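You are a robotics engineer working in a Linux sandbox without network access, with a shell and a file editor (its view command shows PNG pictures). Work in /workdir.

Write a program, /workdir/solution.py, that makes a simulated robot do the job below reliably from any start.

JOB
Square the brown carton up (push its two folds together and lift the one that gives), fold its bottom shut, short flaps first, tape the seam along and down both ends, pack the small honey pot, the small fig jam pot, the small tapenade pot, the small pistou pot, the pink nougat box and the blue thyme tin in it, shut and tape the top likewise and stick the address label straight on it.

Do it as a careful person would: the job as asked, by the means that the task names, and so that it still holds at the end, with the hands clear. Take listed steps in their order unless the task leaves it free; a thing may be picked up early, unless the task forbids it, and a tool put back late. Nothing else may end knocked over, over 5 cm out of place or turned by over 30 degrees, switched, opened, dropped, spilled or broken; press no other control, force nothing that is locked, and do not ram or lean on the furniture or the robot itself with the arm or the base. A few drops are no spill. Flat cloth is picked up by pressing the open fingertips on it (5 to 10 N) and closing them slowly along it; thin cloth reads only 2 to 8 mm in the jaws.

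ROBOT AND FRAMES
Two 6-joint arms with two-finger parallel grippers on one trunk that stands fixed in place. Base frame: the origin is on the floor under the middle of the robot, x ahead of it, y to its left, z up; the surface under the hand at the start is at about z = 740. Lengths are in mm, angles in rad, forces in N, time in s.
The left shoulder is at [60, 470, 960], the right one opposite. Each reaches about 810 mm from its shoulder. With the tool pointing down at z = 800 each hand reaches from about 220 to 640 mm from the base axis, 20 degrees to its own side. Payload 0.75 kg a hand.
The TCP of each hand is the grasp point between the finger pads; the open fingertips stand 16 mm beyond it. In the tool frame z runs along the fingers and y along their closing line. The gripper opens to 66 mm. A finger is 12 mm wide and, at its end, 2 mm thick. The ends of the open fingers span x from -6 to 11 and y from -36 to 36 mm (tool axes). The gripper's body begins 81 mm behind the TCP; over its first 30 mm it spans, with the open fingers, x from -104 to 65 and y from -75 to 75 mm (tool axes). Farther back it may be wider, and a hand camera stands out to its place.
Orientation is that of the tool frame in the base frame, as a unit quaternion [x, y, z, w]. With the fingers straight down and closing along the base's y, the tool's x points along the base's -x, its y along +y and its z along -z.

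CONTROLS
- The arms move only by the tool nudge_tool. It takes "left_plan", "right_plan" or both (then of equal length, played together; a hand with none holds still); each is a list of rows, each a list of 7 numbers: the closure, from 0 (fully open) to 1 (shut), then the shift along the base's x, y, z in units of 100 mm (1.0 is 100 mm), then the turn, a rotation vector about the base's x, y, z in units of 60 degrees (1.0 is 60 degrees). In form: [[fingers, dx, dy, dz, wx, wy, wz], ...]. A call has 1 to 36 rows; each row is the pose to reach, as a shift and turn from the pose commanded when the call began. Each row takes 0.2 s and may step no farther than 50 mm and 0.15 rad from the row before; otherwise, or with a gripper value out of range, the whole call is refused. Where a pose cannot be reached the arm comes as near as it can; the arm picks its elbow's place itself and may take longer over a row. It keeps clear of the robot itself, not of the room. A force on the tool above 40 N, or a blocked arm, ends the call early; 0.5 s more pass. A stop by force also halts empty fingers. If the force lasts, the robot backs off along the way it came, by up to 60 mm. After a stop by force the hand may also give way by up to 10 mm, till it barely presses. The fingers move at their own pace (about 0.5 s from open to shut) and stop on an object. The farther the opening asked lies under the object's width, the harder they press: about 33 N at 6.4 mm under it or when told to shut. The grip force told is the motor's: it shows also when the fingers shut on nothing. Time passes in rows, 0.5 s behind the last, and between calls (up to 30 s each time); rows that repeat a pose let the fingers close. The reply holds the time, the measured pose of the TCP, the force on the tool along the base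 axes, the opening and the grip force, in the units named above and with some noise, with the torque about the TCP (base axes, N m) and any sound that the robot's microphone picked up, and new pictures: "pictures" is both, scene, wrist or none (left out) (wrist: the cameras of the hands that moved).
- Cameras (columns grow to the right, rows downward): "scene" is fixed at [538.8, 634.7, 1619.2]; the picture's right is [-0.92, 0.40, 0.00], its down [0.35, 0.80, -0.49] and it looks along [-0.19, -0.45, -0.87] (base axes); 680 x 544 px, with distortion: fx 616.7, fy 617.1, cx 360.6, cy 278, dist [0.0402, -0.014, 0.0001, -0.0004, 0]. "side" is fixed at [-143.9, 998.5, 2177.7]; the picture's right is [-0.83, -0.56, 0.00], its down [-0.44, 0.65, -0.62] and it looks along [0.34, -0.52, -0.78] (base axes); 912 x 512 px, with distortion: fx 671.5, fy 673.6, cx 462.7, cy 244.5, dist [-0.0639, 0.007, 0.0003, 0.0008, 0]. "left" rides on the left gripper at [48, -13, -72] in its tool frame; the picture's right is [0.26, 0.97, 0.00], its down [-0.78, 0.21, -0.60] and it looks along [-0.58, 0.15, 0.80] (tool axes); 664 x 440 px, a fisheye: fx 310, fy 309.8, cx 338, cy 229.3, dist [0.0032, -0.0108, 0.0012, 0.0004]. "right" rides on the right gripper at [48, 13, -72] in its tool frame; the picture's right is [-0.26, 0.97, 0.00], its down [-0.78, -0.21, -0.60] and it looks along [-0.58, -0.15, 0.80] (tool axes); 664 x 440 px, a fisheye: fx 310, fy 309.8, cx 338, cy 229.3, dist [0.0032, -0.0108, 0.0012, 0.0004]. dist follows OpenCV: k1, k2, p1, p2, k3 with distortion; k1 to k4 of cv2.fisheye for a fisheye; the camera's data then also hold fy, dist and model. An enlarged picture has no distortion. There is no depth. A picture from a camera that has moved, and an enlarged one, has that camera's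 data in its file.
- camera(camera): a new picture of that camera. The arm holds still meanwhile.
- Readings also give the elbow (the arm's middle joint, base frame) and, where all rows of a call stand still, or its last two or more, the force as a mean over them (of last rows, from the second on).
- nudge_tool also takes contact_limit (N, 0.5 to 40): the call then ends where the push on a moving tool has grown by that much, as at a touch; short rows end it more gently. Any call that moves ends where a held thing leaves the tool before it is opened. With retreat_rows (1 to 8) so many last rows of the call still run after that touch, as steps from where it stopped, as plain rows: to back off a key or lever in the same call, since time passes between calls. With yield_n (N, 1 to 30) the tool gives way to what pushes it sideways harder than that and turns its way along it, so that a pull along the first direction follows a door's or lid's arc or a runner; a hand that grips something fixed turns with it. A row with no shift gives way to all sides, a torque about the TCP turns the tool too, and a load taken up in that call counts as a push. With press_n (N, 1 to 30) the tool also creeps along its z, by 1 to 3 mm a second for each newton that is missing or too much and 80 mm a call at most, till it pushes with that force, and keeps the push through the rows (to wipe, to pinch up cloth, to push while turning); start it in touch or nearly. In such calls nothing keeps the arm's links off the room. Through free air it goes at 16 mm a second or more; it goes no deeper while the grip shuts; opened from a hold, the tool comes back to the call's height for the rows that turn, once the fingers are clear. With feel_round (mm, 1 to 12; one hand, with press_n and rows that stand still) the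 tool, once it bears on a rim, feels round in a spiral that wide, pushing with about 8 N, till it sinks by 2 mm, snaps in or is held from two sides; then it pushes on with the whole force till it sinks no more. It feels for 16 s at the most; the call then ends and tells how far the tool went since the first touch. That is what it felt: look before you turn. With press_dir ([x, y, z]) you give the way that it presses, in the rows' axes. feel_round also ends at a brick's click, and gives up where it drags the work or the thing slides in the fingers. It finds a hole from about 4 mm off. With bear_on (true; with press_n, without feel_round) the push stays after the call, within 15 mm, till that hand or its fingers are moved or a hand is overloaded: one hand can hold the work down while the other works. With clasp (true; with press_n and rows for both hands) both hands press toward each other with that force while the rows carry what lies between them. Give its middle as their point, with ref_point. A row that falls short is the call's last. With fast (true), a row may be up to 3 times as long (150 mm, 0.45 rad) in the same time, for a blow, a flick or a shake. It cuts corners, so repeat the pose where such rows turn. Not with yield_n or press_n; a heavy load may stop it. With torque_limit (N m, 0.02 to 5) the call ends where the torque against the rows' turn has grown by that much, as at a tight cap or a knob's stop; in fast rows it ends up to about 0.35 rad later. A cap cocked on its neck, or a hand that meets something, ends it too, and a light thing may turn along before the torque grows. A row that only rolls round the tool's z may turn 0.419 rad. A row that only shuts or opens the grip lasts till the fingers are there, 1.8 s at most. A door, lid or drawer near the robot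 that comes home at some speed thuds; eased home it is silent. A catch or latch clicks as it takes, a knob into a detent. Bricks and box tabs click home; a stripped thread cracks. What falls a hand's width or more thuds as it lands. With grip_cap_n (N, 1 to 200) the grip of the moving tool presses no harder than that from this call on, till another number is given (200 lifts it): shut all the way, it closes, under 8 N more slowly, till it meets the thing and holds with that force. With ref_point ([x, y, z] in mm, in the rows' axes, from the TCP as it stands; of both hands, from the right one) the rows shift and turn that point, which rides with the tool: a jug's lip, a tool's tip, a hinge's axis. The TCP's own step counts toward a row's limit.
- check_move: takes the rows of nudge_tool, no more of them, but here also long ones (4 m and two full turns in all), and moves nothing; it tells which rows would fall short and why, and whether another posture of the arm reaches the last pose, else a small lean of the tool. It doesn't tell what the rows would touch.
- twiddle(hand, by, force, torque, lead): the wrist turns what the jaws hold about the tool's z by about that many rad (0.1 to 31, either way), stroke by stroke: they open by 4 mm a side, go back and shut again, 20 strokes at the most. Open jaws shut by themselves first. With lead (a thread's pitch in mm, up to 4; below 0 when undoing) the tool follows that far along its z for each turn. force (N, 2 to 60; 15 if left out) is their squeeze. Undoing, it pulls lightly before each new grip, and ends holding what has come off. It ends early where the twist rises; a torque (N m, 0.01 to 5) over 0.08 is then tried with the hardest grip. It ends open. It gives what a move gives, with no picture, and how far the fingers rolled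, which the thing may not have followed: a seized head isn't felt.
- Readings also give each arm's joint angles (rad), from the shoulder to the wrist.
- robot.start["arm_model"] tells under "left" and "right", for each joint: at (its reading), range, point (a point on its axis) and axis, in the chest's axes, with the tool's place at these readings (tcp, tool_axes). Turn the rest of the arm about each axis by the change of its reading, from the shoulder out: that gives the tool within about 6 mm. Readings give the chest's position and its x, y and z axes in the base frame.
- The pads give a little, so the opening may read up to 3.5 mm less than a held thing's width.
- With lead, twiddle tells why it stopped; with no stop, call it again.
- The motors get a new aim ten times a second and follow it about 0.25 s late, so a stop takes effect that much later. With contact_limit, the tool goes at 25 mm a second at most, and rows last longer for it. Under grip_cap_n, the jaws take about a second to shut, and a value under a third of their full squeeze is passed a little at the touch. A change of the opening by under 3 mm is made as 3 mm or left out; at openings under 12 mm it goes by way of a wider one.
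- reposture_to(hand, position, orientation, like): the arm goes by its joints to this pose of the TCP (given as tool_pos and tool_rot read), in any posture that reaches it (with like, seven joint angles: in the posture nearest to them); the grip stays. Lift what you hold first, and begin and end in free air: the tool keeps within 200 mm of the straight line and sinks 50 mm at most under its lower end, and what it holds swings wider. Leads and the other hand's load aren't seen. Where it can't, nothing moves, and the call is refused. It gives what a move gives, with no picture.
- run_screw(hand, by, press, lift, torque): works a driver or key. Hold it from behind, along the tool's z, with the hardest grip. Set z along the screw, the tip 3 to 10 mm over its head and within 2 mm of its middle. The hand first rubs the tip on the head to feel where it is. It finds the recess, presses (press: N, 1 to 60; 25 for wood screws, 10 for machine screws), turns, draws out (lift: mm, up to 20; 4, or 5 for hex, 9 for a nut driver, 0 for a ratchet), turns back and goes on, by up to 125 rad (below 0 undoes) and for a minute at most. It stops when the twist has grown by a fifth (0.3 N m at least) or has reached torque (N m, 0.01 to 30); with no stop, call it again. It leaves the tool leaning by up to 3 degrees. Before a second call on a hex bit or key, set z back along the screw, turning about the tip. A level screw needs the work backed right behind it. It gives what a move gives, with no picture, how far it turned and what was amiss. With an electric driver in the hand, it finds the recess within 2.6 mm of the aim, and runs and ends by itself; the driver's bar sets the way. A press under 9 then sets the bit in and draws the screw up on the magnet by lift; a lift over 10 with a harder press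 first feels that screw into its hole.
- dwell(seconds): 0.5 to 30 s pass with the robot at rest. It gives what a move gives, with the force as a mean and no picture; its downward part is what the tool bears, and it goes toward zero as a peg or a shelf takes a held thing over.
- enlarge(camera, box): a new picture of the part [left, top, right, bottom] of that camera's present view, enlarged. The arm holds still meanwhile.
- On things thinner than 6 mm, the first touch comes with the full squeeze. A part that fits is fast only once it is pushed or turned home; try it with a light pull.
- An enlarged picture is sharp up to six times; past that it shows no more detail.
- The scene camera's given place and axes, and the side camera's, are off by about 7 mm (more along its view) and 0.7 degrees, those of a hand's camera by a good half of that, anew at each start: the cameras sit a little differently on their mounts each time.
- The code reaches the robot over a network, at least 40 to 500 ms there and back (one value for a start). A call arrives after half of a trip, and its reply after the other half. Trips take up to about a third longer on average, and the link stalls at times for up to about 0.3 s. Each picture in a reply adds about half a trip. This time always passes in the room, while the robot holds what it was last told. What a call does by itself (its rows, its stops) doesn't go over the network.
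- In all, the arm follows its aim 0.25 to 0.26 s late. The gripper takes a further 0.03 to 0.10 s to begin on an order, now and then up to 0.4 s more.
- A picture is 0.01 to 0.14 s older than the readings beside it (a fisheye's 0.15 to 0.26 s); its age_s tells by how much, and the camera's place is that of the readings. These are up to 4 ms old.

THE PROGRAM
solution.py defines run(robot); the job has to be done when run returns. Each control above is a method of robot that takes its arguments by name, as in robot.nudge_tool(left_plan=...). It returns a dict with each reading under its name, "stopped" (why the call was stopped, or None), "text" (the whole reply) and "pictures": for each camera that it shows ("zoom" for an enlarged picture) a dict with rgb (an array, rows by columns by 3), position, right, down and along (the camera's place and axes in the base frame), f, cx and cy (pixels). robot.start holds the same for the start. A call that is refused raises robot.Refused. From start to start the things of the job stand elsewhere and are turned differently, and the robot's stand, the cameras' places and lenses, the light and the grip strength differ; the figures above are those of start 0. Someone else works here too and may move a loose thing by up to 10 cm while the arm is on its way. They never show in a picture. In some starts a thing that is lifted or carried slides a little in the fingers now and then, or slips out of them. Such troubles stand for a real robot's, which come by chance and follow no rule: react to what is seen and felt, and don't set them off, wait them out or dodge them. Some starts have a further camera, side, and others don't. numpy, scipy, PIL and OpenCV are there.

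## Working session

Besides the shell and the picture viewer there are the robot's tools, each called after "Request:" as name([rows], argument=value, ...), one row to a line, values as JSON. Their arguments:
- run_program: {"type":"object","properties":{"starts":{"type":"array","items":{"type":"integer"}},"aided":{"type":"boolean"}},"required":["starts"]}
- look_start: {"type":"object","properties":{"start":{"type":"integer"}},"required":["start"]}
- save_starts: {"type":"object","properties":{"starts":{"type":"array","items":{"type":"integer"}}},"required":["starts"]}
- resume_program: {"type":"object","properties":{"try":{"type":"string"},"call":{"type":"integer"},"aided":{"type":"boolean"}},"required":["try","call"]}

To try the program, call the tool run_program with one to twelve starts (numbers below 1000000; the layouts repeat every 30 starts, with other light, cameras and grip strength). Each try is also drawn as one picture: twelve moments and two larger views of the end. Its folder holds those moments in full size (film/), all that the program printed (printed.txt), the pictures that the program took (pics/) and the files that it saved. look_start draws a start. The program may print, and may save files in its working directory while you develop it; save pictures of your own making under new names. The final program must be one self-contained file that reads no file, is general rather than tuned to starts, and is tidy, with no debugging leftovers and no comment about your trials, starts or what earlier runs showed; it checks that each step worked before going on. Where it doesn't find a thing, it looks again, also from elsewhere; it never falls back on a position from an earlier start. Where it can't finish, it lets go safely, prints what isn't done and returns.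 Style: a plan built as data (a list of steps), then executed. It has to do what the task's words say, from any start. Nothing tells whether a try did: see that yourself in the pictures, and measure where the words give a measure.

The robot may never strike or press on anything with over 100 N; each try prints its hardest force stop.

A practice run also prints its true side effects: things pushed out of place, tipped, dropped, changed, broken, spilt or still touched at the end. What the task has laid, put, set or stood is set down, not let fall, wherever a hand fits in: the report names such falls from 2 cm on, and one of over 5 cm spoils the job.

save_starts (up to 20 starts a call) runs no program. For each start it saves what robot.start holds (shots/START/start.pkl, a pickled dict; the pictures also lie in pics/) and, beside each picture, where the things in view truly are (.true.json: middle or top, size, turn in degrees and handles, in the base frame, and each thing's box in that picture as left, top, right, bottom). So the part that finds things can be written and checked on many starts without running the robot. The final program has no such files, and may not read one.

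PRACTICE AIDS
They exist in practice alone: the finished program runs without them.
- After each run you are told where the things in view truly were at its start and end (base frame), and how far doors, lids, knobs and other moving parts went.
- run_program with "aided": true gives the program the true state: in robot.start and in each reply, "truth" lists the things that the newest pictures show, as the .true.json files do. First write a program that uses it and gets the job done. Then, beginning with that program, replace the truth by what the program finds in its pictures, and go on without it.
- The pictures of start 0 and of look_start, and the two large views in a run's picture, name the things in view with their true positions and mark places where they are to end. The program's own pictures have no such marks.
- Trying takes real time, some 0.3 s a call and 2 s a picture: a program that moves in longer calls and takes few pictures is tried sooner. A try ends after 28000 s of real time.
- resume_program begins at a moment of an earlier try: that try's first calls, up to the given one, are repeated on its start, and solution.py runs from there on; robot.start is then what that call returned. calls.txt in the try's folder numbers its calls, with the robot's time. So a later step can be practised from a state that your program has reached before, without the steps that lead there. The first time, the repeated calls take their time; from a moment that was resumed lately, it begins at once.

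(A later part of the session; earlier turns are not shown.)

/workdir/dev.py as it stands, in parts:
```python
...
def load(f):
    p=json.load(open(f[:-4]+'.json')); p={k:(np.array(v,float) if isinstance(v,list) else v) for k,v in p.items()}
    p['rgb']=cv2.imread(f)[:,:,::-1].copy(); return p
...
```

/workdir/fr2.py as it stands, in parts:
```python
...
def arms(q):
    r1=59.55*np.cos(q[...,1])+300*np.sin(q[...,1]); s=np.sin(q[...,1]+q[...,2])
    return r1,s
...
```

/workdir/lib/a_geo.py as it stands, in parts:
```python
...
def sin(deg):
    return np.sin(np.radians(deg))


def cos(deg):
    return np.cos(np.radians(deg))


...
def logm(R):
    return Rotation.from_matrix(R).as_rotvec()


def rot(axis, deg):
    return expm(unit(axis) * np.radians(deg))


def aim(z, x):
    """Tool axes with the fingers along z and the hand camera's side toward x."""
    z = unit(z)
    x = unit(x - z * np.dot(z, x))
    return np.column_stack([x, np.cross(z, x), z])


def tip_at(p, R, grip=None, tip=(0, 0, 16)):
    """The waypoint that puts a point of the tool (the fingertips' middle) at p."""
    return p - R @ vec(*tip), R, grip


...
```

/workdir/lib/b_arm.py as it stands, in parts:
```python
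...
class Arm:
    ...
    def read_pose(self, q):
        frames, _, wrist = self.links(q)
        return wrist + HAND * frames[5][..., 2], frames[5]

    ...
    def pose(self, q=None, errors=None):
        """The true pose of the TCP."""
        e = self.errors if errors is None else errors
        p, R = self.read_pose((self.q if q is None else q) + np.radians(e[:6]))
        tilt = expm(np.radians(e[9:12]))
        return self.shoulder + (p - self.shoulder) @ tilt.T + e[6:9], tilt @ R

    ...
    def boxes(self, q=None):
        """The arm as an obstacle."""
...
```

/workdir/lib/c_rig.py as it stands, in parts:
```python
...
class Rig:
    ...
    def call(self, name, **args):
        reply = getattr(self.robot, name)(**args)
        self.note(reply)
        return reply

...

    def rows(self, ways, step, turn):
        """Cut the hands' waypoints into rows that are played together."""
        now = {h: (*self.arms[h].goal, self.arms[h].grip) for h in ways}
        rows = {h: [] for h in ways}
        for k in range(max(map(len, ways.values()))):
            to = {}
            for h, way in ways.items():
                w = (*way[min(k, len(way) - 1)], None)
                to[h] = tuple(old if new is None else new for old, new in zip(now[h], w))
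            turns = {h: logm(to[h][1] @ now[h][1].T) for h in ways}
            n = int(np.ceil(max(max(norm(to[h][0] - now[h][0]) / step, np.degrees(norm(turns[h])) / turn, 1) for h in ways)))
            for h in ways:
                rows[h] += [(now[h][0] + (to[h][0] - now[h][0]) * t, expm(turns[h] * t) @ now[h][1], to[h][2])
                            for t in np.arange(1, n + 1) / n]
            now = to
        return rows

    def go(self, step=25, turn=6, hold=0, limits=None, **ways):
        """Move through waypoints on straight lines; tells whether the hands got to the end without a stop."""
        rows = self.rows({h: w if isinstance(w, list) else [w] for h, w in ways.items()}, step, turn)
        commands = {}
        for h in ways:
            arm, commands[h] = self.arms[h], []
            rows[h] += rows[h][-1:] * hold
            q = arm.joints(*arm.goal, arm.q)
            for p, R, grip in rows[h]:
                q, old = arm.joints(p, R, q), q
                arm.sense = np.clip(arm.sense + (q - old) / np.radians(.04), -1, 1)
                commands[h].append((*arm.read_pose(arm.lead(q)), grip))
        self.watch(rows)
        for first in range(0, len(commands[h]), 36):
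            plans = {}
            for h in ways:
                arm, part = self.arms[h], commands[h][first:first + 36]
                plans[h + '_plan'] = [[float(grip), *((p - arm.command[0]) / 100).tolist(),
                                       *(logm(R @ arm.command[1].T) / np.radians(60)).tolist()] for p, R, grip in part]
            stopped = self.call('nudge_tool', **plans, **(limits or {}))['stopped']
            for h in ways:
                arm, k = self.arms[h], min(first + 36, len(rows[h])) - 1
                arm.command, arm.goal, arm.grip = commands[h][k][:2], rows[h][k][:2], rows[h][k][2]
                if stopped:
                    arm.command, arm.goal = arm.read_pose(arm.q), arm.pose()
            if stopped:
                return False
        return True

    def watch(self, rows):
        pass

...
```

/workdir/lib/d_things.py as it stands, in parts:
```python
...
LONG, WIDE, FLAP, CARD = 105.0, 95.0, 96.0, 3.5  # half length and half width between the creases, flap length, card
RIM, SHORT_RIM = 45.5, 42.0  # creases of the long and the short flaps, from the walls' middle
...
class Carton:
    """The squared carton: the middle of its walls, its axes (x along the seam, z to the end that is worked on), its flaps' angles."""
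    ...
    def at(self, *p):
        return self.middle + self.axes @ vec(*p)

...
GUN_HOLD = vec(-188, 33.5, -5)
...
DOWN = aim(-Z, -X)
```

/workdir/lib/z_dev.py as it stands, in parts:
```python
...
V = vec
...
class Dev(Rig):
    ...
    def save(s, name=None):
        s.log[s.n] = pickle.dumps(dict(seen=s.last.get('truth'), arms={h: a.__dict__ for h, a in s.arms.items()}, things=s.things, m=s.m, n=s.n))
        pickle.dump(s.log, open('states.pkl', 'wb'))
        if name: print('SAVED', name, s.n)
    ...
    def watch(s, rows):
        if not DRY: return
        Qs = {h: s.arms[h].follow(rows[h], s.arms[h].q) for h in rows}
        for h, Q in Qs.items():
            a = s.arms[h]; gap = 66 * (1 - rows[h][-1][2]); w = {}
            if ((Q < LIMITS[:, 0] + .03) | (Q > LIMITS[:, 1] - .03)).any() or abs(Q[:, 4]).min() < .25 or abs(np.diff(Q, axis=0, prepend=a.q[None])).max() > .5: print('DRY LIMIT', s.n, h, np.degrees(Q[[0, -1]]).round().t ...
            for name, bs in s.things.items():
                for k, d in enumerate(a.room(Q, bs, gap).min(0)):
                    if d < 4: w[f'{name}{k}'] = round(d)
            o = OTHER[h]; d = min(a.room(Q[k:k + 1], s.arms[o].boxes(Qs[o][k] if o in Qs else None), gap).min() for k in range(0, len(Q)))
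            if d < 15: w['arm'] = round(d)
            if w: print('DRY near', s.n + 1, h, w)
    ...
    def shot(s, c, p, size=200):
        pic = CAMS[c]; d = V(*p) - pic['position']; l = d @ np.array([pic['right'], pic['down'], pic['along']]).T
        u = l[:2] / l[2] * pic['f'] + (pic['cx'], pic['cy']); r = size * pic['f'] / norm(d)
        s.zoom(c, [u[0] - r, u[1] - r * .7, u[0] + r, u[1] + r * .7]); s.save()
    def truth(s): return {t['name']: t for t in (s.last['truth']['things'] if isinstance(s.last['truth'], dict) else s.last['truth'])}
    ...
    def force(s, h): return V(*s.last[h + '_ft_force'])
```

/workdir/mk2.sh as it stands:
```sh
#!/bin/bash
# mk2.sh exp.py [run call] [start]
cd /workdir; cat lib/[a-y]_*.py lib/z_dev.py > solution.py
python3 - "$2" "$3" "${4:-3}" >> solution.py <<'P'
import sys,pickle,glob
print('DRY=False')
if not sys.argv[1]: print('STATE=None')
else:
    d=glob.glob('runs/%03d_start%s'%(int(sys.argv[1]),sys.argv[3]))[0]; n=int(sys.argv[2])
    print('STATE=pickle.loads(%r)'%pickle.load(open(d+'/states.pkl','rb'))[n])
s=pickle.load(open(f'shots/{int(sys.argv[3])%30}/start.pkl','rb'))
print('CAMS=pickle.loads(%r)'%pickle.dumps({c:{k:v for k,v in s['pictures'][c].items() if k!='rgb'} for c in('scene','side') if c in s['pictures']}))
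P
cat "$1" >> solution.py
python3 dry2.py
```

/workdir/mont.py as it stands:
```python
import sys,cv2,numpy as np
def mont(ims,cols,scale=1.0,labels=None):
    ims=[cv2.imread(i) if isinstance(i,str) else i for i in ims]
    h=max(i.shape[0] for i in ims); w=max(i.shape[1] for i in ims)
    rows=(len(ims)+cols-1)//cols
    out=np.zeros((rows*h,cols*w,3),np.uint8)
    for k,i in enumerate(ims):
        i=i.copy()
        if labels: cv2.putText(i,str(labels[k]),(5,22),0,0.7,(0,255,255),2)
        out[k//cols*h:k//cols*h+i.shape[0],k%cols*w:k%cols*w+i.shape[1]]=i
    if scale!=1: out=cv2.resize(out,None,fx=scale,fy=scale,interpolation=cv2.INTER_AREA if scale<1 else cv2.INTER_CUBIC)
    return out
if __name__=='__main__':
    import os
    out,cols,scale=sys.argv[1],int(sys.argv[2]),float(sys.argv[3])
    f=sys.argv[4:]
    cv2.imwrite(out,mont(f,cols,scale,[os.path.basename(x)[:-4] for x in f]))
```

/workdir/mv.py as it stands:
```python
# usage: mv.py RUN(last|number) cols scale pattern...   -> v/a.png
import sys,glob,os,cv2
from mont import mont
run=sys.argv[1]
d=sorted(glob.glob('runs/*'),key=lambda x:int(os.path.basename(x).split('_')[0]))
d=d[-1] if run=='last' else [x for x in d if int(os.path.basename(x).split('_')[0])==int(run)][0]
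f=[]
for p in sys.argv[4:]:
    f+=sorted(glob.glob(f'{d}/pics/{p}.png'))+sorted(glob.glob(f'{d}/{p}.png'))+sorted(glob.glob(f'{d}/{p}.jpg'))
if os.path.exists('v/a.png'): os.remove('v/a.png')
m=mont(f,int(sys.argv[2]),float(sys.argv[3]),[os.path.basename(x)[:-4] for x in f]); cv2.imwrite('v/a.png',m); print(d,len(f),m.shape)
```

Request:
resume_program(try="runs/042_start3", call=130, aided=true)

```text
start 3: the program ran to its end; ended at 296 s after 11 calls; force stops 0; side effects: pc carton back bottom is still touched; pc gun is still touched; pc carton front bottom is still touched; picture: runs/043_start3/film.png
truly, at the start (base frame, mm): brown carton middle [440.0, 125.0, 742.0], turned -90.0 degrees; small honey pot middle [395.0, 328.0, 769.0], turned -179.0 degrees; brown carton inside top [400.0, 125.0, 838.0], turned -90.0 degrees; small fig jam pot middle [307.0, 326.0, 769.0], turned -179.0 degrees; small tapenade pot middle [393.0, 410.0, 769.0], turned -179.0 degrees; small pistou pot middle [305.0, 408.0, 769.0], turned -179.0 degrees; pink nougat box middle [392.0, 492.0, 762.0], turned -179.0 degrees; blue thyme tin middle [304.0, 490.0, 765.0], turned -179.0 degrees; address label middle [492.0, -265.0, 815.0], turned -90.0 degrees; brown carton back bottom flap middle [346.0, -65.0, 752.0], turned to 0.0 degrees (shut 90.0, open 0.0); brown carton back wall middle [440.0, -65.0, 752.0], turned to 178.0 degrees (shut 90.0, open 0.0); brown carton left bottom flap middle [350.0, 135.0, 749.0], turned to 0.0 degrees (shut 90.0, open 0.0); brown carton front bottom flap middle [346.0, 125.0, 742.0], turned to 0.0 degrees (shut 90.0, open 0.0); brown carton left wall middle [440.0, 135.0, 749.0], turned to 2.0 degrees (shut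 90.0, open 0.0); preserves board middle [349.0, 409.0, 744.0], turned -179.0 degrees; brown carton back top flap middle [534.0, -65.0, 752.0], turned to 0.0 degrees (shut 90.0, open 0.0)
truly, at the end (base frame, mm): brown carton middle [393.0, 50.0, 881.0], turned -180.0 degrees; small honey pot middle [395.0, 328.0, 769.0], turned -179.0 degrees; brown carton inside top [394.0, -47.0, 921.0], turned -180.0 degrees; small fig jam pot middle [307.0, 326.0, 769.0], turned -179.0 degrees; small tapenade pot middle [393.0, 410.0, 769.0], turned -179.0 degrees; small pistou pot middle [305.0, 408.0, 769.0], turned -179.0 degrees; pink nougat box middle [392.0, 492.0, 762.0], turned -179.0 degrees; blue thyme tin middle [304.0, 490.0, 765.0], turned -179.0 degrees; address label middle [492.0, -265.0, 815.0], turned -90.0 degrees; brown carton left bottom flap middle [450.0, -46.0, 923.0], turned to 90.0 degrees (shut 90.0, open 0.0); brown carton back bottom flap middle [389.0, -96.0, 927.0], turned to 90.2 degrees (shut 90.0, open 0.0); brown carton front bottom flap middle [394.0, 2.0, 929.0], turned to 87.8 degrees (shut 90.0, open 0.0); red tape gun middle [504.0, -59.0, 1084.0], turned 8.0 degrees; brown carton right bottom flap middle [333.0, -49.0, 923.0], turned to 90.0 degrees (shut 90.0, open 0.0); brown carton left wall middle [498.0, -47.0, 881.0], turned to 88.3 degrees (shut 90.0, open 0.0); brown carton back wall middle [389.0, -144.0, 881.0], turned to 91.7 degrees (shut 90.0, open 0.0)
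truly, parts that move: brown carton back bottom flap turns from 90 (shut) to 0 (open) degrees: 0 at the start, -0.9 to 90.2 on the way, 90.2 at the end; brown carton back wall turns from 90 (shut) to 0 (open) degrees: 178 at the start, 91.5 to 178 on the way, 91.7 at the end; brown carton left bottom flap turns from 90 (shut) to 0 (open) degrees: 0 at the start, 0 to 96 on the way, 90 at the end; brown carton front bottom flap turns from 90 (shut) to 0 (open) degrees: 0 at the start, -0.6 to 88 on the way, 87.8 at the end; brown carton left wall turns from 90 (shut) to 0 (open) degrees: 2 at the start, 2 to 88.5 on the way, 88.3 at the end; brown carton back top flap turns from 90 (shut) to 0 (open) degrees: 0 at the start, 0 to 1 on the way, 0.8 at the end; brown carton right bottom flap turns from 90 (shut) to 0 (open) degrees: 66.5 at the start, 66.5 to 95.8 on the way, 90 at the end; brown carton right wall turns from 90 (shut) to 0 (open) degrees: 88 at the start, 88 to 88.5 on the way, 88.3 at the end
#132 free [ 1 -3 12] [ 1 -1 -1] [404.0, 49.0, 881.0] 179.0 90 Bb=90 Bf=88 Bl=90 Br=90 Wb=92 Wl=88
    gun handle [44.9  1.3 -5.3] centre [-48.9  18.   -3.9] F [-17.8  -7.2  -4.5] 21.8
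#133  [ 1 -3 12] [-2  2  1] [404.0, 49.0, 881.0] 179.0 90 Bb=90 Bf=88 Bl=90 Br=90 Wb=92 Wl=88
    gun handle [44.5  1.1 -6.2] centre [-49.4  17.8  -4.8] F [19.7  7.8 -6. ] 21.8
#134 pressed [ 1 -3 12] [ 2 -3  2] [404.0, 49.0, 881.0] 179.0 90 Bb=90 Bf=88 Bl=90 Br=90 Wb=92 Wl=88
    gun handle [44.2  0.6 -6.4] centre [-49.9  18.4  -4.2] F [19.7  7.9 -5.6] 21.8
#136  [ 1 -3 12] [ 2 -3 -1] [404.0, 49.0, 881.0] 179.0 90 Bb=90 Bf=88 Bl=90 Br=90 Wb=92 Wl=88
    gun handle [43.9  0.2 -6.6] centre [-49.   19.2  -3.7] F [  4.    0.5 -10.3] 21.8
#137  [ 1 -3 12] [ 3 -3  0] [404.0, 49.0, 881.0] 179.0 90 Bb=90 Bf=88 Bl=90 Br=90 Wb=92 Wl=88
    gun handle [43.5  0.3 -6.3] centre [-49.5  18.7  -3.8] F [  3.8   1.  -10.5] 21.8
#139 corner [ 1 -3 12] [ 1 -2  3] [404.0, 49.0, 881.0] 179.0 90 Bb=90 Bf=88 Bl=90 Br=90 Wb=92 Wl=88
    gun handle [42.7 -0.8 -6.4] centre [-50.8  18.7  -3.8] F [14.6  5.7 -3.1] 21.8
   #140 ['heard: rip']
#140  [-1 -4 12] [ 12 -11   3] [394.0, 50.0, 881.0] -180.0 90 Bb=90 Bf=88 Bl=90 Br=90 Wb=92 Wl=88
    gun handle [41.7 -2.6 -7.6] centre [-50.4  20.9  -2.6] F [16.3  5.9 -3.9] 22.1
SAVED ontop 141
```

```bash
cd /workdir && python3 mv.py 43 2 0.9 '*zoom' 2>&1; ls runs/043_start3/pics
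```

```text
runs/043_start3 3 (981, 1224, 3)
177_scene.json
177_scene.png
182_zoom.json
182_zoom.png
186_zoom.json
186_zoom.png
189_zoom.json
189_zoom.png
```

View /workdir/v/a.png

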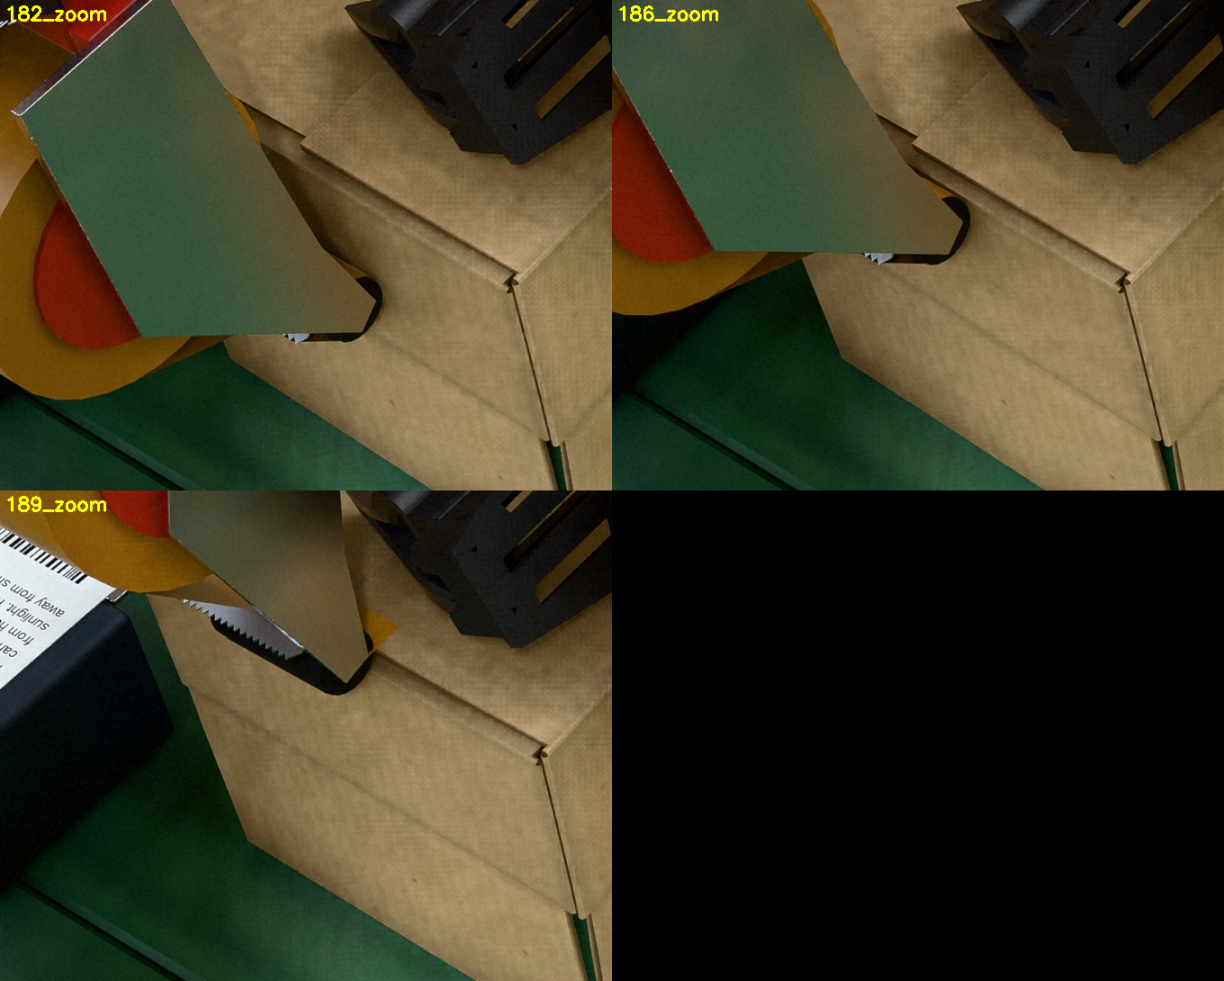

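```bash
cd /workdir && python3 -c "
import cv2
a=cv2.imread('runs/043_start3/pics/189_zoom.png'); b=cv2.imread('runs/043_start3/pics/186_zoom.png'); print(a.shape)
import numpy as np
f=lambda a:cv2.resize((255*(a[0:300,130:520]/255.)**.7).astype('uint8'),None,fx=2,fy=2,interpolation=cv2.INTER_CUBIC)
cv2.imwrite('v/a.png',np.hstack([f(b[60:]),f(a)]))"
```

```text
(545, 680, 3)
```

View /workdir/v/a.png

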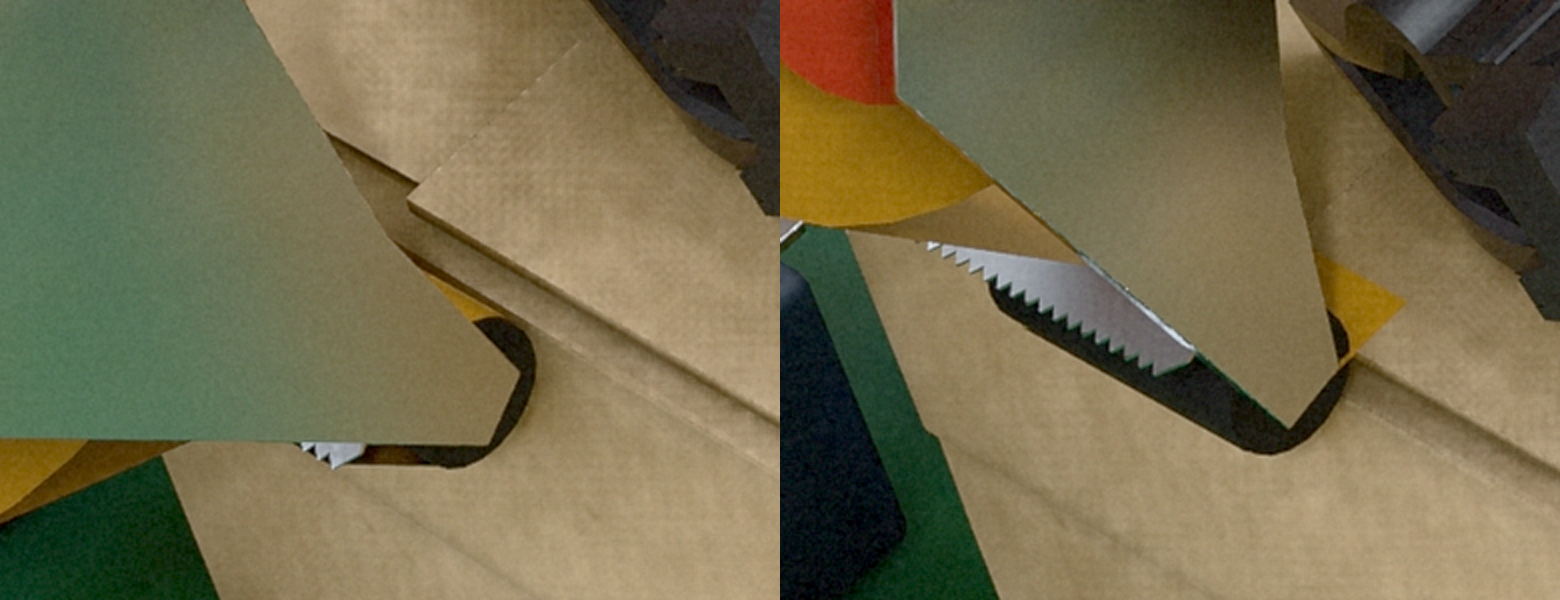

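View /workdir/runs/043_start3/film.png

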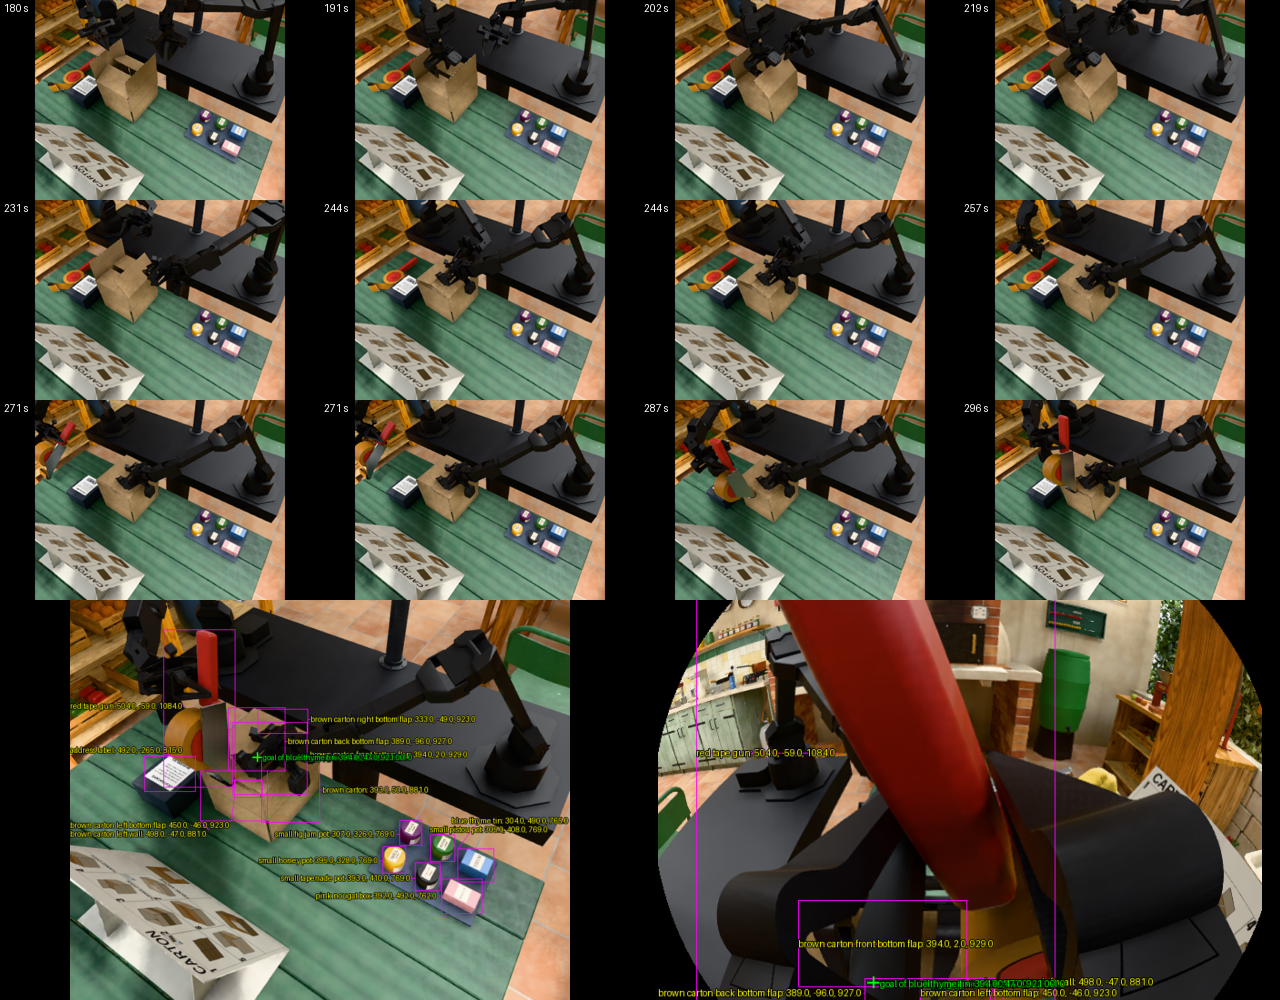

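```bash
cd /workdir && cat > exp/h.py <<'E'
def gun(g):
    t=g.truth().get('red tape gun'); a=g.arms['right']; p,R=a.pose(); k=g.truth().get('brown carton',{})
    s=''
    if t:
        d=R.T@(V(*t['centre'])-V(*t['handles'][0])); s='inhand z%.1f y%.1f'%(np.degrees(np.arctan2(d[1],-d[0]))-10.4,np.degrees(np.arctan2(d[2],-d[0])))
    Rg=a.goal[1]; w=np.degrees(Rg.T@logm(R@Rg.T)); r=DOWN.T@-GUN_HOLD
    print(f'#{g.n} roller lag',(p+R@r-a.goal[0]-Rg@r).round(),'rot',w,s,'Tz %.2f'%(V(*g.last['right_ft_torque'])@R[:,2]),'Fz',g.force('right')[2],'gap',a.gap,k.get('centre'),k.get('yaw'))
    for n,t in g.truth().items():
        if 'tape' in n and 'tapen' not in n and 'gun' not in n: print('   ',t)
E
cat exp/h.py - > exp/e22.py <<'E'
def run(robot):
    g=Dev(robot)
    def P(t=''): gun(g)
    k=Carton(V(401.5,-48,881),rot(Z,-1),(90,90,90,90)); c=k.at(0,0,RIM); g.things['carton']=k.boxes()
    TOP=RIM+2; END=LONG+2
    def T(x,z,ph):
        G=k.axes@rot(Y,ph)@rot(X,90); return k.at(x,0,z)+G@GUN_HOLD,G@DOWN
    RL=aim(-sin(60)*Y-cos(60)*Z,Z)
    L=lambda y,z,x=15: tip_at(c+V(x,y,z),RL,0)
    g.go(left=L(-15,-18),right=[T(END+40,TOP+40,70),T(END+30,TOP-50,105)],step=20,turn=4); P('free')
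    for x in (12,0,-10,-20,-30):
        g.go(right=T(END+x,TOP-50,105),step=5,hold=1); P()
        if x<0: g.shot('scene',k.at(END,0,20),70)
    g.save('pressed')
    for z in (-40,-30,-20,-10):
        g.go(right=T(END-30,TOP+z,105),step=5); P()
    g.shot('scene',k.at(END,0,20),70)
E
./mk2.sh exp/e22.py 42 130 | head -3
```

```text
dry ok, 19 s
near 131 left {'carton0': -21, 'carton1': -2, 'carton2': -2, 'carton3': -2, 'carton4': -2}
near 131 right {'card0': -39}
```

Request:
resume_program(try="runs/042_start3", call=130, aided=true)

```text
start 3: the program crashed; ended at 280 s after 3 calls; force stops 1, the hardest at 40 N; side effects: pc carton back bottom is still touched; pc gun is still touched; pc carton front bottom is still touched; picture: runs/044_start3/film.png
truly, at the start (base frame, mm): brown carton middle [440.0, 125.0, 742.0], turned -90.0 degrees; small honey pot middle [395.0, 328.0, 769.0], turned -179.0 degrees; brown carton inside top [400.0, 125.0, 838.0], turned -90.0 degrees; small fig jam pot middle [307.0, 326.0, 769.0], turned -179.0 degrees; small tapenade pot middle [393.0, 410.0, 769.0], turned -179.0 degrees; small pistou pot middle [305.0, 408.0, 769.0], turned -179.0 degrees; pink nougat box middle [392.0, 492.0, 762.0], turned -179.0 degrees; blue thyme tin middle [304.0, 490.0, 765.0], turned -179.0 degrees; address label middle [492.0, -265.0, 815.0], turned -90.0 degrees; brown carton back bottom flap middle [346.0, -65.0, 752.0], turned to 0.0 degrees (shut 90.0, open 0.0); brown carton back wall middle [440.0, -65.0, 752.0], turned to 178.0 degrees (shut 90.0, open 0.0); brown carton left bottom flap middle [350.0, 135.0, 749.0], turned to 0.0 degrees (shut 90.0, open 0.0); brown carton front bottom flap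 middle [346.0, 125.0, 742.0], turned to 0.0 degrees (shut 90.0, open 0.0); brown carton left wall middle [440.0, 135.0, 749.0], turned to 2.0 degrees (shut 90.0, open 0.0); preserves board middle [349.0, 409.0, 744.0], turned -179.0 degrees; brown carton back top flap middle [534.0, -65.0, 752.0], turned to 0.0 degrees (shut 90.0, open 0.0)
truly, at the end (base frame, mm): brown carton middle [404.0, 49.0, 881.0], turned 179.0 degrees; small honey pot middle [395.0, 328.0, 769.0], turned -179.0 degrees; brown carton inside top [403.0, -48.0, 921.0], turned 179.0 degrees; small fig jam pot middle [307.0, 326.0, 769.0], turned -179.0 degrees; small tapenade pot middle [393.0, 410.0, 769.0], turned -179.0 degrees; small pistou pot middle [305.0, 408.0, 769.0], turned -179.0 degrees; pink nougat box middle [392.0, 492.0, 762.0], turned -179.0 degrees; blue thyme tin middle [304.0, 490.0, 765.0], turned -179.0 degrees; address label middle [492.0, -265.0, 815.0], turned -90.0 degrees; brown carton left bottom flap middle [459.0, -48.0, 923.0], turned to 89.7 degrees (shut 90.0, open 0.0); brown carton back bottom flap middle [397.0, -97.0, 928.0], turned to 89.5 degrees (shut 90.0, open 0.0); brown carton front bottom flap middle [404.0, 0.0, 929.0], turned to 87.5 degrees (shut 90.0, open 0.0); red tape gun middle [621.0, -52.0, 953.0], turned -177.0 degrees; brown carton right bottom flap middle [342.0, -49.0, 923.0], turned to 89.7 degrees (shut 90.0, open 0.0); brown carton left wall middle [507.0, -50.0, 881.0], turned to 88.3 degrees (shut 90.0, open 0.0); brown carton back wall middle [396.0, -145.0, 881.0], turned to 91.7 degrees (shut 90.0, open 0.0)
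truly, parts that move: brown carton back bottom flap turns from 90 (shut) to 0 (open) degrees: 0 at the start, 0 to 90.2 on the way, 89.5 at the end; brown carton back wall turns from 90 (shut) to 0 (open) degrees: 178 at the start, 91.7 to 178 on the way, 91.7 at the end; brown carton left bottom flap turns from 90 (shut) to 0 (open) degrees: 0 at the start, 0 to 90 on the way, 89.7 at the end; brown carton front bottom flap turns from 90 (shut) to 0 (open) degrees: 0 at the start, 0 to 88.2 on the way, 87.5 at the end; brown carton left wall turns from 90 (shut) to 0 (open) degrees: 2 at the start, 2 to 88.3 on the way, 88.3 at the end; brown carton back top flap turns from 90 (shut) to 0 (open) degrees: 0 at the start, 0 to 0 on the way, 0 at the end; brown carton right bottom flap turns from 90 (shut) to 0 (open) degrees: 90 at the start, 89.7 to 90 on the way, 89.7 at the end
#131 roller lag [-1. -3. -2.] rot [-0.2 -0.2  0.5] inhand z-0.9 y0.8 Tz -0.05 Fz -4.7 gap 21.8 [404.0, 49.0, 881.0] 179.0
   #132 STOPPED stopped in row 3 (right hand): the force on the tool passed its limit at 40 N (the readings are from after the
#132 roller lag [-0.  0. -0.] rot [0. 0. 0.] inhand z-0.1 y0.8 Tz -0.06 Fz -3.0 gap 21.8 [404.0, 49.0, 881.0] 179.0
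Traceback (most recent call last):
  File "solution.py", line 519, in run
    g.go(right=T(END+x,TOP-50,105),step=5,hold=1); P()
    ~~~~^^^^^^^^^^^^^^^^^^^^^^^^^^^^^^^^^^^^^^^^^
  File "solution.py", line 467, in go
    def go(s, **k): r = Rig.go(s, **k); s.save(); return r
                        ~~~~~~^^^^^^^^
  File "solution.py", line 363, in go
    stopped = self.call('nudge_tool', **plans, **(limits or {}))['stopped']
              ~~~~~~~~~^^^^^^^^^^^^^^^^^^^^^^^^^^^^^^^^^^^^^^^^^
  File "solution.py", line 458, in call
    r = Rig.call(s, name, **k); s.n += 1
  File "solution.py", line 301, in call
    reply = getattr(self.robot, name)(**args)
Refused: row 1 steps farther than a row can; nothing moved
```

```bash
cd /workdir && python3 - <<'P'
import pickle,numpy as np
S=pickle.load(open('runs/044_start3/states.pkl','rb'))
for n in S:
    a=pickle.loads(S[n])['arms']['right']; print(n,np.degrees(a['q']).round(1),a['command'][0],a['goal'][0],a['sense'],a['trim'])
P
cat runs/044_start3/calls.txt | tail -4
```

```text
131 [ 21.4  63.3  24.6  89.8  64.9 108.5] [ 624.65893213  -55.08684658 1083.17361495] [ 619.57055272  -46.80567402 1051.42361733] [-1.  1. -1. -1.  1.  1.] [0. 0. 0. 0. 0. 0.]
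132 [ 21.8  64.2  29.8  90.3  64.5 105.5] [ 625.4  -49.6 1011.9] [ 618.96537588  -45.0079862  1005.91145381] [ 1. -1.  1.  1. -1. -1.] [0. 0. 0. 0. 0. 0.]
129 270.7 s nudge_tool
130 271.1 s camera
131 278.4 s nudge_tool
132 279.9 s nudge_tool
```

```bash
cd /workdir && python3 - <<'P'
s=open('lib/c_rig.py').read()
old=s[s.index("        self.watch(rows)\n"):s.index("    def watch(self, rows):")]
new='''        self.watch(rows)
        commands = self.rows(commands, 48, 8.3, 'command')
        for first in range(0, len(commands[h]), 36):
            plans = {}
            for h in ways:
                arm, part = self.arms[h], commands[h][first:first + 36]
                plans[h + '_plan'] = [[float(grip), *((p - arm.command[0]) / 100).tolist(),
                                       *(logm(R @ arm.command[1].T) / np.radians(60)).tolist()] for p, R, grip in part]
                arm.command, arm.goal, arm.grip = part[-1][:2], rows[h][-1][:2], part[-1][2]
            if self.call('nudge_tool', **plans, **(limits or {}))['stopped']:
                for h in ways:
                    arm = self.arms[h]
                    arm.command, arm.goal = arm.read_pose(arm.q), arm.pose()
                return False
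        return True

'''
s=s.replace(old,new).replace("def rows(self, ways, step, turn):","def rows(self, ways, step, turn, start='goal'):").replace("(*self.arms[h].goal, self.arms[h].grip)","(*getattr(self.arms[h], start), self.arms[h].grip)")
open('lib/c_rig.py','w').write(s)
s=open('lib/z_dev.py').read()
s=s.replace("or abs(Q[:, 4]).min() < .25","or abs(Q[:, 4]).min() < .25 or Q[:, 2].min() < .72")
open('lib/z_dev.py','w').write(s)
P
sed -i 's/,105)/,95)/g' exp/e22.py; ./mk2.sh exp/e22.py 42 130 | grep -v near
```

```text
dry ok, 18 s
```

Request:
resume_program(try="runs/042_start3", call=130, aided=true)

```text
start 3: the program ran to its end; ended at 294 s after 14 calls; force stops 0; side effects: pc carton back bottom is still touched; pc gun is still touched; pc carton front bottom is still touched; picture: runs/045_start3/film.png
truly, at the start (base frame, mm): brown carton middle [440.0, 125.0, 742.0], turned -90.0 degrees; small honey pot middle [395.0, 328.0, 769.0], turned -179.0 degrees; brown carton inside top [400.0, 125.0, 838.0], turned -90.0 degrees; small fig jam pot middle [307.0, 326.0, 769.0], turned -179.0 degrees; small tapenade pot middle [393.0, 410.0, 769.0], turned -179.0 degrees; small pistou pot middle [305.0, 408.0, 769.0], turned -179.0 degrees; pink nougat box middle [392.0, 492.0, 762.0], turned -179.0 degrees; blue thyme tin middle [304.0, 490.0, 765.0], turned -179.0 degrees; address label middle [492.0, -265.0, 815.0], turned -90.0 degrees; brown carton back bottom flap middle [346.0, -65.0, 752.0], turned to 0.0 degrees (shut 90.0, open 0.0); brown carton back wall middle [440.0, -65.0, 752.0], turned to 178.0 degrees (shut 90.0, open 0.0); brown carton left bottom flap middle [350.0, 135.0, 749.0], turned to 0.0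 degrees (shut 90.0, open 0.0); brown carton front bottom flap middle [346.0, 125.0, 742.0], turned to 0.0 degrees (shut 90.0, open 0.0); brown carton left wall middle [440.0, 135.0, 749.0], turned to 2.0 degrees (shut 90.0, open 0.0); preserves board middle [349.0, 409.0, 744.0], turned -179.0 degrees; brown carton back top flap middle [534.0, -65.0, 752.0], turned to 0.0 degrees (shut 90.0, open 0.0)
truly, at the end (base frame, mm): brown carton middle [404.0, 49.0, 881.0], turned 179.0 degrees; small honey pot middle [395.0, 328.0, 769.0], turned -179.0 degrees; brown carton inside top [403.0, -48.0, 921.0], turned 179.0 degrees; small fig jam pot middle [307.0, 326.0, 769.0], turned -179.0 degrees; small tapenade pot middle [393.0, 410.0, 769.0], turned -179.0 degrees; small pistou pot middle [305.0, 408.0, 769.0], turned -179.0 degrees; pink nougat box middle [392.0, 492.0, 762.0], turned -179.0 degrees; blue thyme tin middle [304.0, 490.0, 765.0], turned -179.0 degrees; address label middle [492.0, -265.0, 815.0], turned -90.0 degrees; brown carton left bottom flap middle [459.0, -47.0, 923.0], turned to 90.0 degrees (shut 90.0, open 0.0); brown carton back bottom flap middle [397.0, -96.0, 927.0], turned to 90.2 degrees (shut 90.0, open 0.0); brown carton front bottom flap middle [404.0, 1.0, 929.0], turned to 88.2 degrees (shut 90.0, open 0.0); brown carton right bottom flap middle [342.0, -48.0, 923.0], turned to 90.0 degrees (shut 90.0, open 0.0); red tape gun middle [560.0, -61.0, 1052.0], turned 34.0 degrees; brown carton left wall middle [507.0, -49.0, 881.0], turned to 88.3 degrees (shut 90.0, open 0.0); brown carton back wall middle [396.0, -144.0, 881.0], turned to 91.7 degrees (shut 90.0, open 0.0)
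truly, parts that move: brown carton back bottom flap turns from 90 (shut) to 0 (open) degrees: 0 at the start, 0 to 90.2 on the way, 90.2 at the end; brown carton back wall turns from 90 (shut) to 0 (open) degrees: 178 at the start, 91.7 to 178 on the way, 91.7 at the end; brown carton left bottom flap turns from 90 (shut) to 0 (open) degrees: 0 at the start, 0 to 90 on the way, 90 at the end; brown carton front bottom flap turns from 90 (shut) to 0 (open) degrees: 0 at the start, 0 to 88.2 on the way, 88.2 at the end; brown carton left wall turns from 90 (shut) to 0 (open) degrees: 2 at the start, 2 to 88.3 on the way, 88.3 at the end; brown carton back top flap turns from 90 (shut) to 0 (open) degrees: 0 at the start, 0 to 0 on the way, 0 at the end; brown carton right bottom flap turns from 90 (shut) to 0 (open) degrees: 90 at the start, 90 to 90 on the way, 90 at the end
#131 roller lag [ 2. -2. -1.] rot [ 0.1 -0.3 -0.2] inhand z-0.2 y1.0 Tz 0.01 Fz -5.0 gap 21.8 [404.0, 49.0, 881.0] 179.0
#132 roller lag [ 1. -0. -1.] rot [ 0.2 -0.2 -0.4] inhand z-0.4 y1.4 Tz -0.01 Fz -5.2 gap 21.8 [404.0, 49.0, 881.0] 179.0
#133 roller lag [ 9. -4. -0.] rot [-0.6  0.1 -1.5] inhand z0.9 y1.4 Tz -0.51 Fz -6.1 gap 21.8 [404.0, 49.0, 881.0] 179.0
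#134 roller lag [14. -7.  0.] rot [-1.1  0.3 -2. ] inhand z2.2 y2.0 Tz -0.66 Fz -5.2 gap 21.8 [404.0, 49.0, 881.0] 179.0
#136 roller lag [ 18. -10.   0.] rot [-1.4  0.4 -2.1] inhand z4.0 y2.7 Tz -0.80 Fz -6.7 gap 22.4 [404.0, 49.0, 881.0] 179.0
#138 roller lag [ 18. -12.   1.] rot [-1.5  0.2 -1.9] inhand z6.6 y3.1 Tz -0.77 Fz -5.0 gap 23.1 [404.0, 49.0, 881.0] 179.0
SAVED pressed 139
#140 roller lag [ 17. -12.  -2.] rot [-1.6  0.  -1.9] inhand z7.2 y3.3 Tz -0.89 Fz -10.0 gap 23.1 [404.0, 49.0, 881.0] 179.0
   #141 ['heard: rip']
#141 roller lag [ 17. -11.  -2.] rot [-1.6  0.1 -1.8] inhand z6.7 y3.2 Tz -0.85 Fz -11.1 gap 23.1 [404.0, 49.0, 881.0] 179.0
   #142 ['heard: rip']
#142 roller lag [ 17. -12.  -3.] rot [-1.7 -0.1 -1.9] inhand z7.2 y3.4 Tz -0.86 Fz -10.2 gap 23.1 [404.0, 49.0, 881.0] 179.0
#143 roller lag [ 17. -12.  -3.] rot [-1.6 -0.1 -1.9] inhand z7.2 y3.4 Tz -0.85 Fz -10.6 gap 23.1 [404.0, 49.0, 881.0] 179.0
```

```bash
cd /workdir && python3 mv.py 45 2 0.9 '*zoom' 2>&1
```

```text
runs/045_start3 4 (981, 1224, 3)
```

View /workdir/v/a.png

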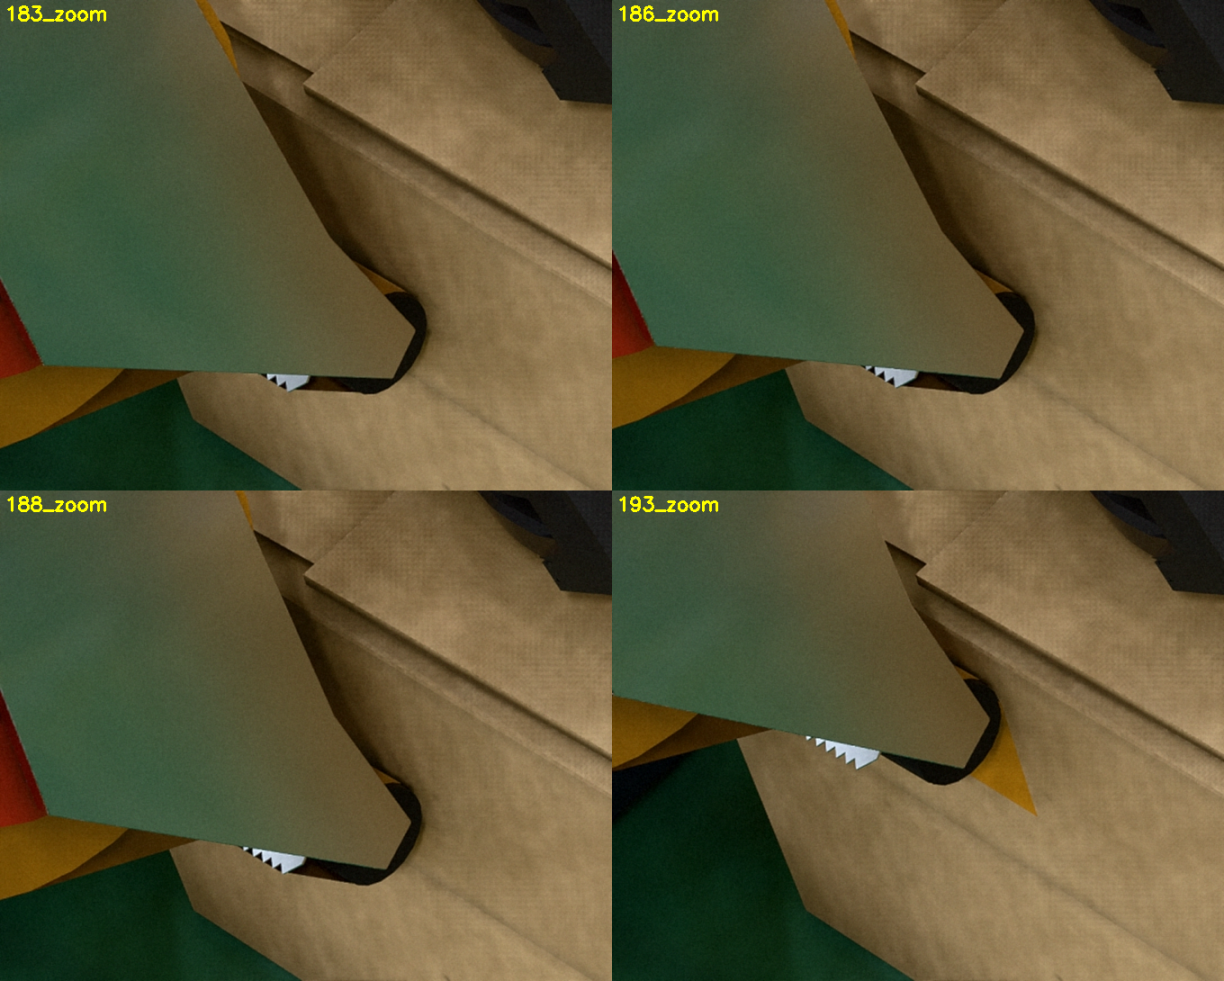

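```bash
cd /workdir; cat exp/h.py - > exp/e23.py <<'E'
def run(robot):
    g=Dev(robot)
    def P(t=''): gun(g)
    k=Carton(V(401.5,-48,881),rot(Z,-1),(90,90,90,90)); c=k.at(0,0,RIM); g.things['carton']=k.boxes()
    TOP=RIM+2; END=LONG+2
    def T(x,z,ph):
        G=k.axes@rot(Y,ph)@rot(X,90); return k.at(x,0,z)+G@GUN_HOLD,G@DOWN
    RL=aim(-sin(60)*Y-cos(60)*Z,Z)
    L=lambda y,z,x=15: tip_at(c+V(x,y,z),RL,0)
    g.go(right=T(END-24,TOP+3,95),step=4); P()
    g.go(right=T(END-24,TOP+15,95),step=4); P()
    g.go(right=[T(END-28,TOP+8,98),T(END-28,TOP+0,102)],step=4); P(); g.shot('scene',k.at(END,0,40),80); g.save('ontop')
    g.go(left=[L(-15,8),L(10,14),L(58,14,0),L(58,-18,0)],step=8); g.P()
    for x in (60,30,0,-30,-60,-85):
        g.go(right=T(x,TOP-2,106),step=6); P()
    g.shot('scene',k.at(0,0,40),130); g.save('along')
    for x,ph in ((-95,85),(-105,65),(-112,45),(-120,35)):
        g.go(right=T(x,TOP+3,ph),step=6,turn=4); P()
    g.shot('scene',k.at(-80,0,40),130); g.save('end')
E
./mk2.sh exp/e23.py 45 143 | grep -v 'carton'
```

```text
dry ok, 32 s
```

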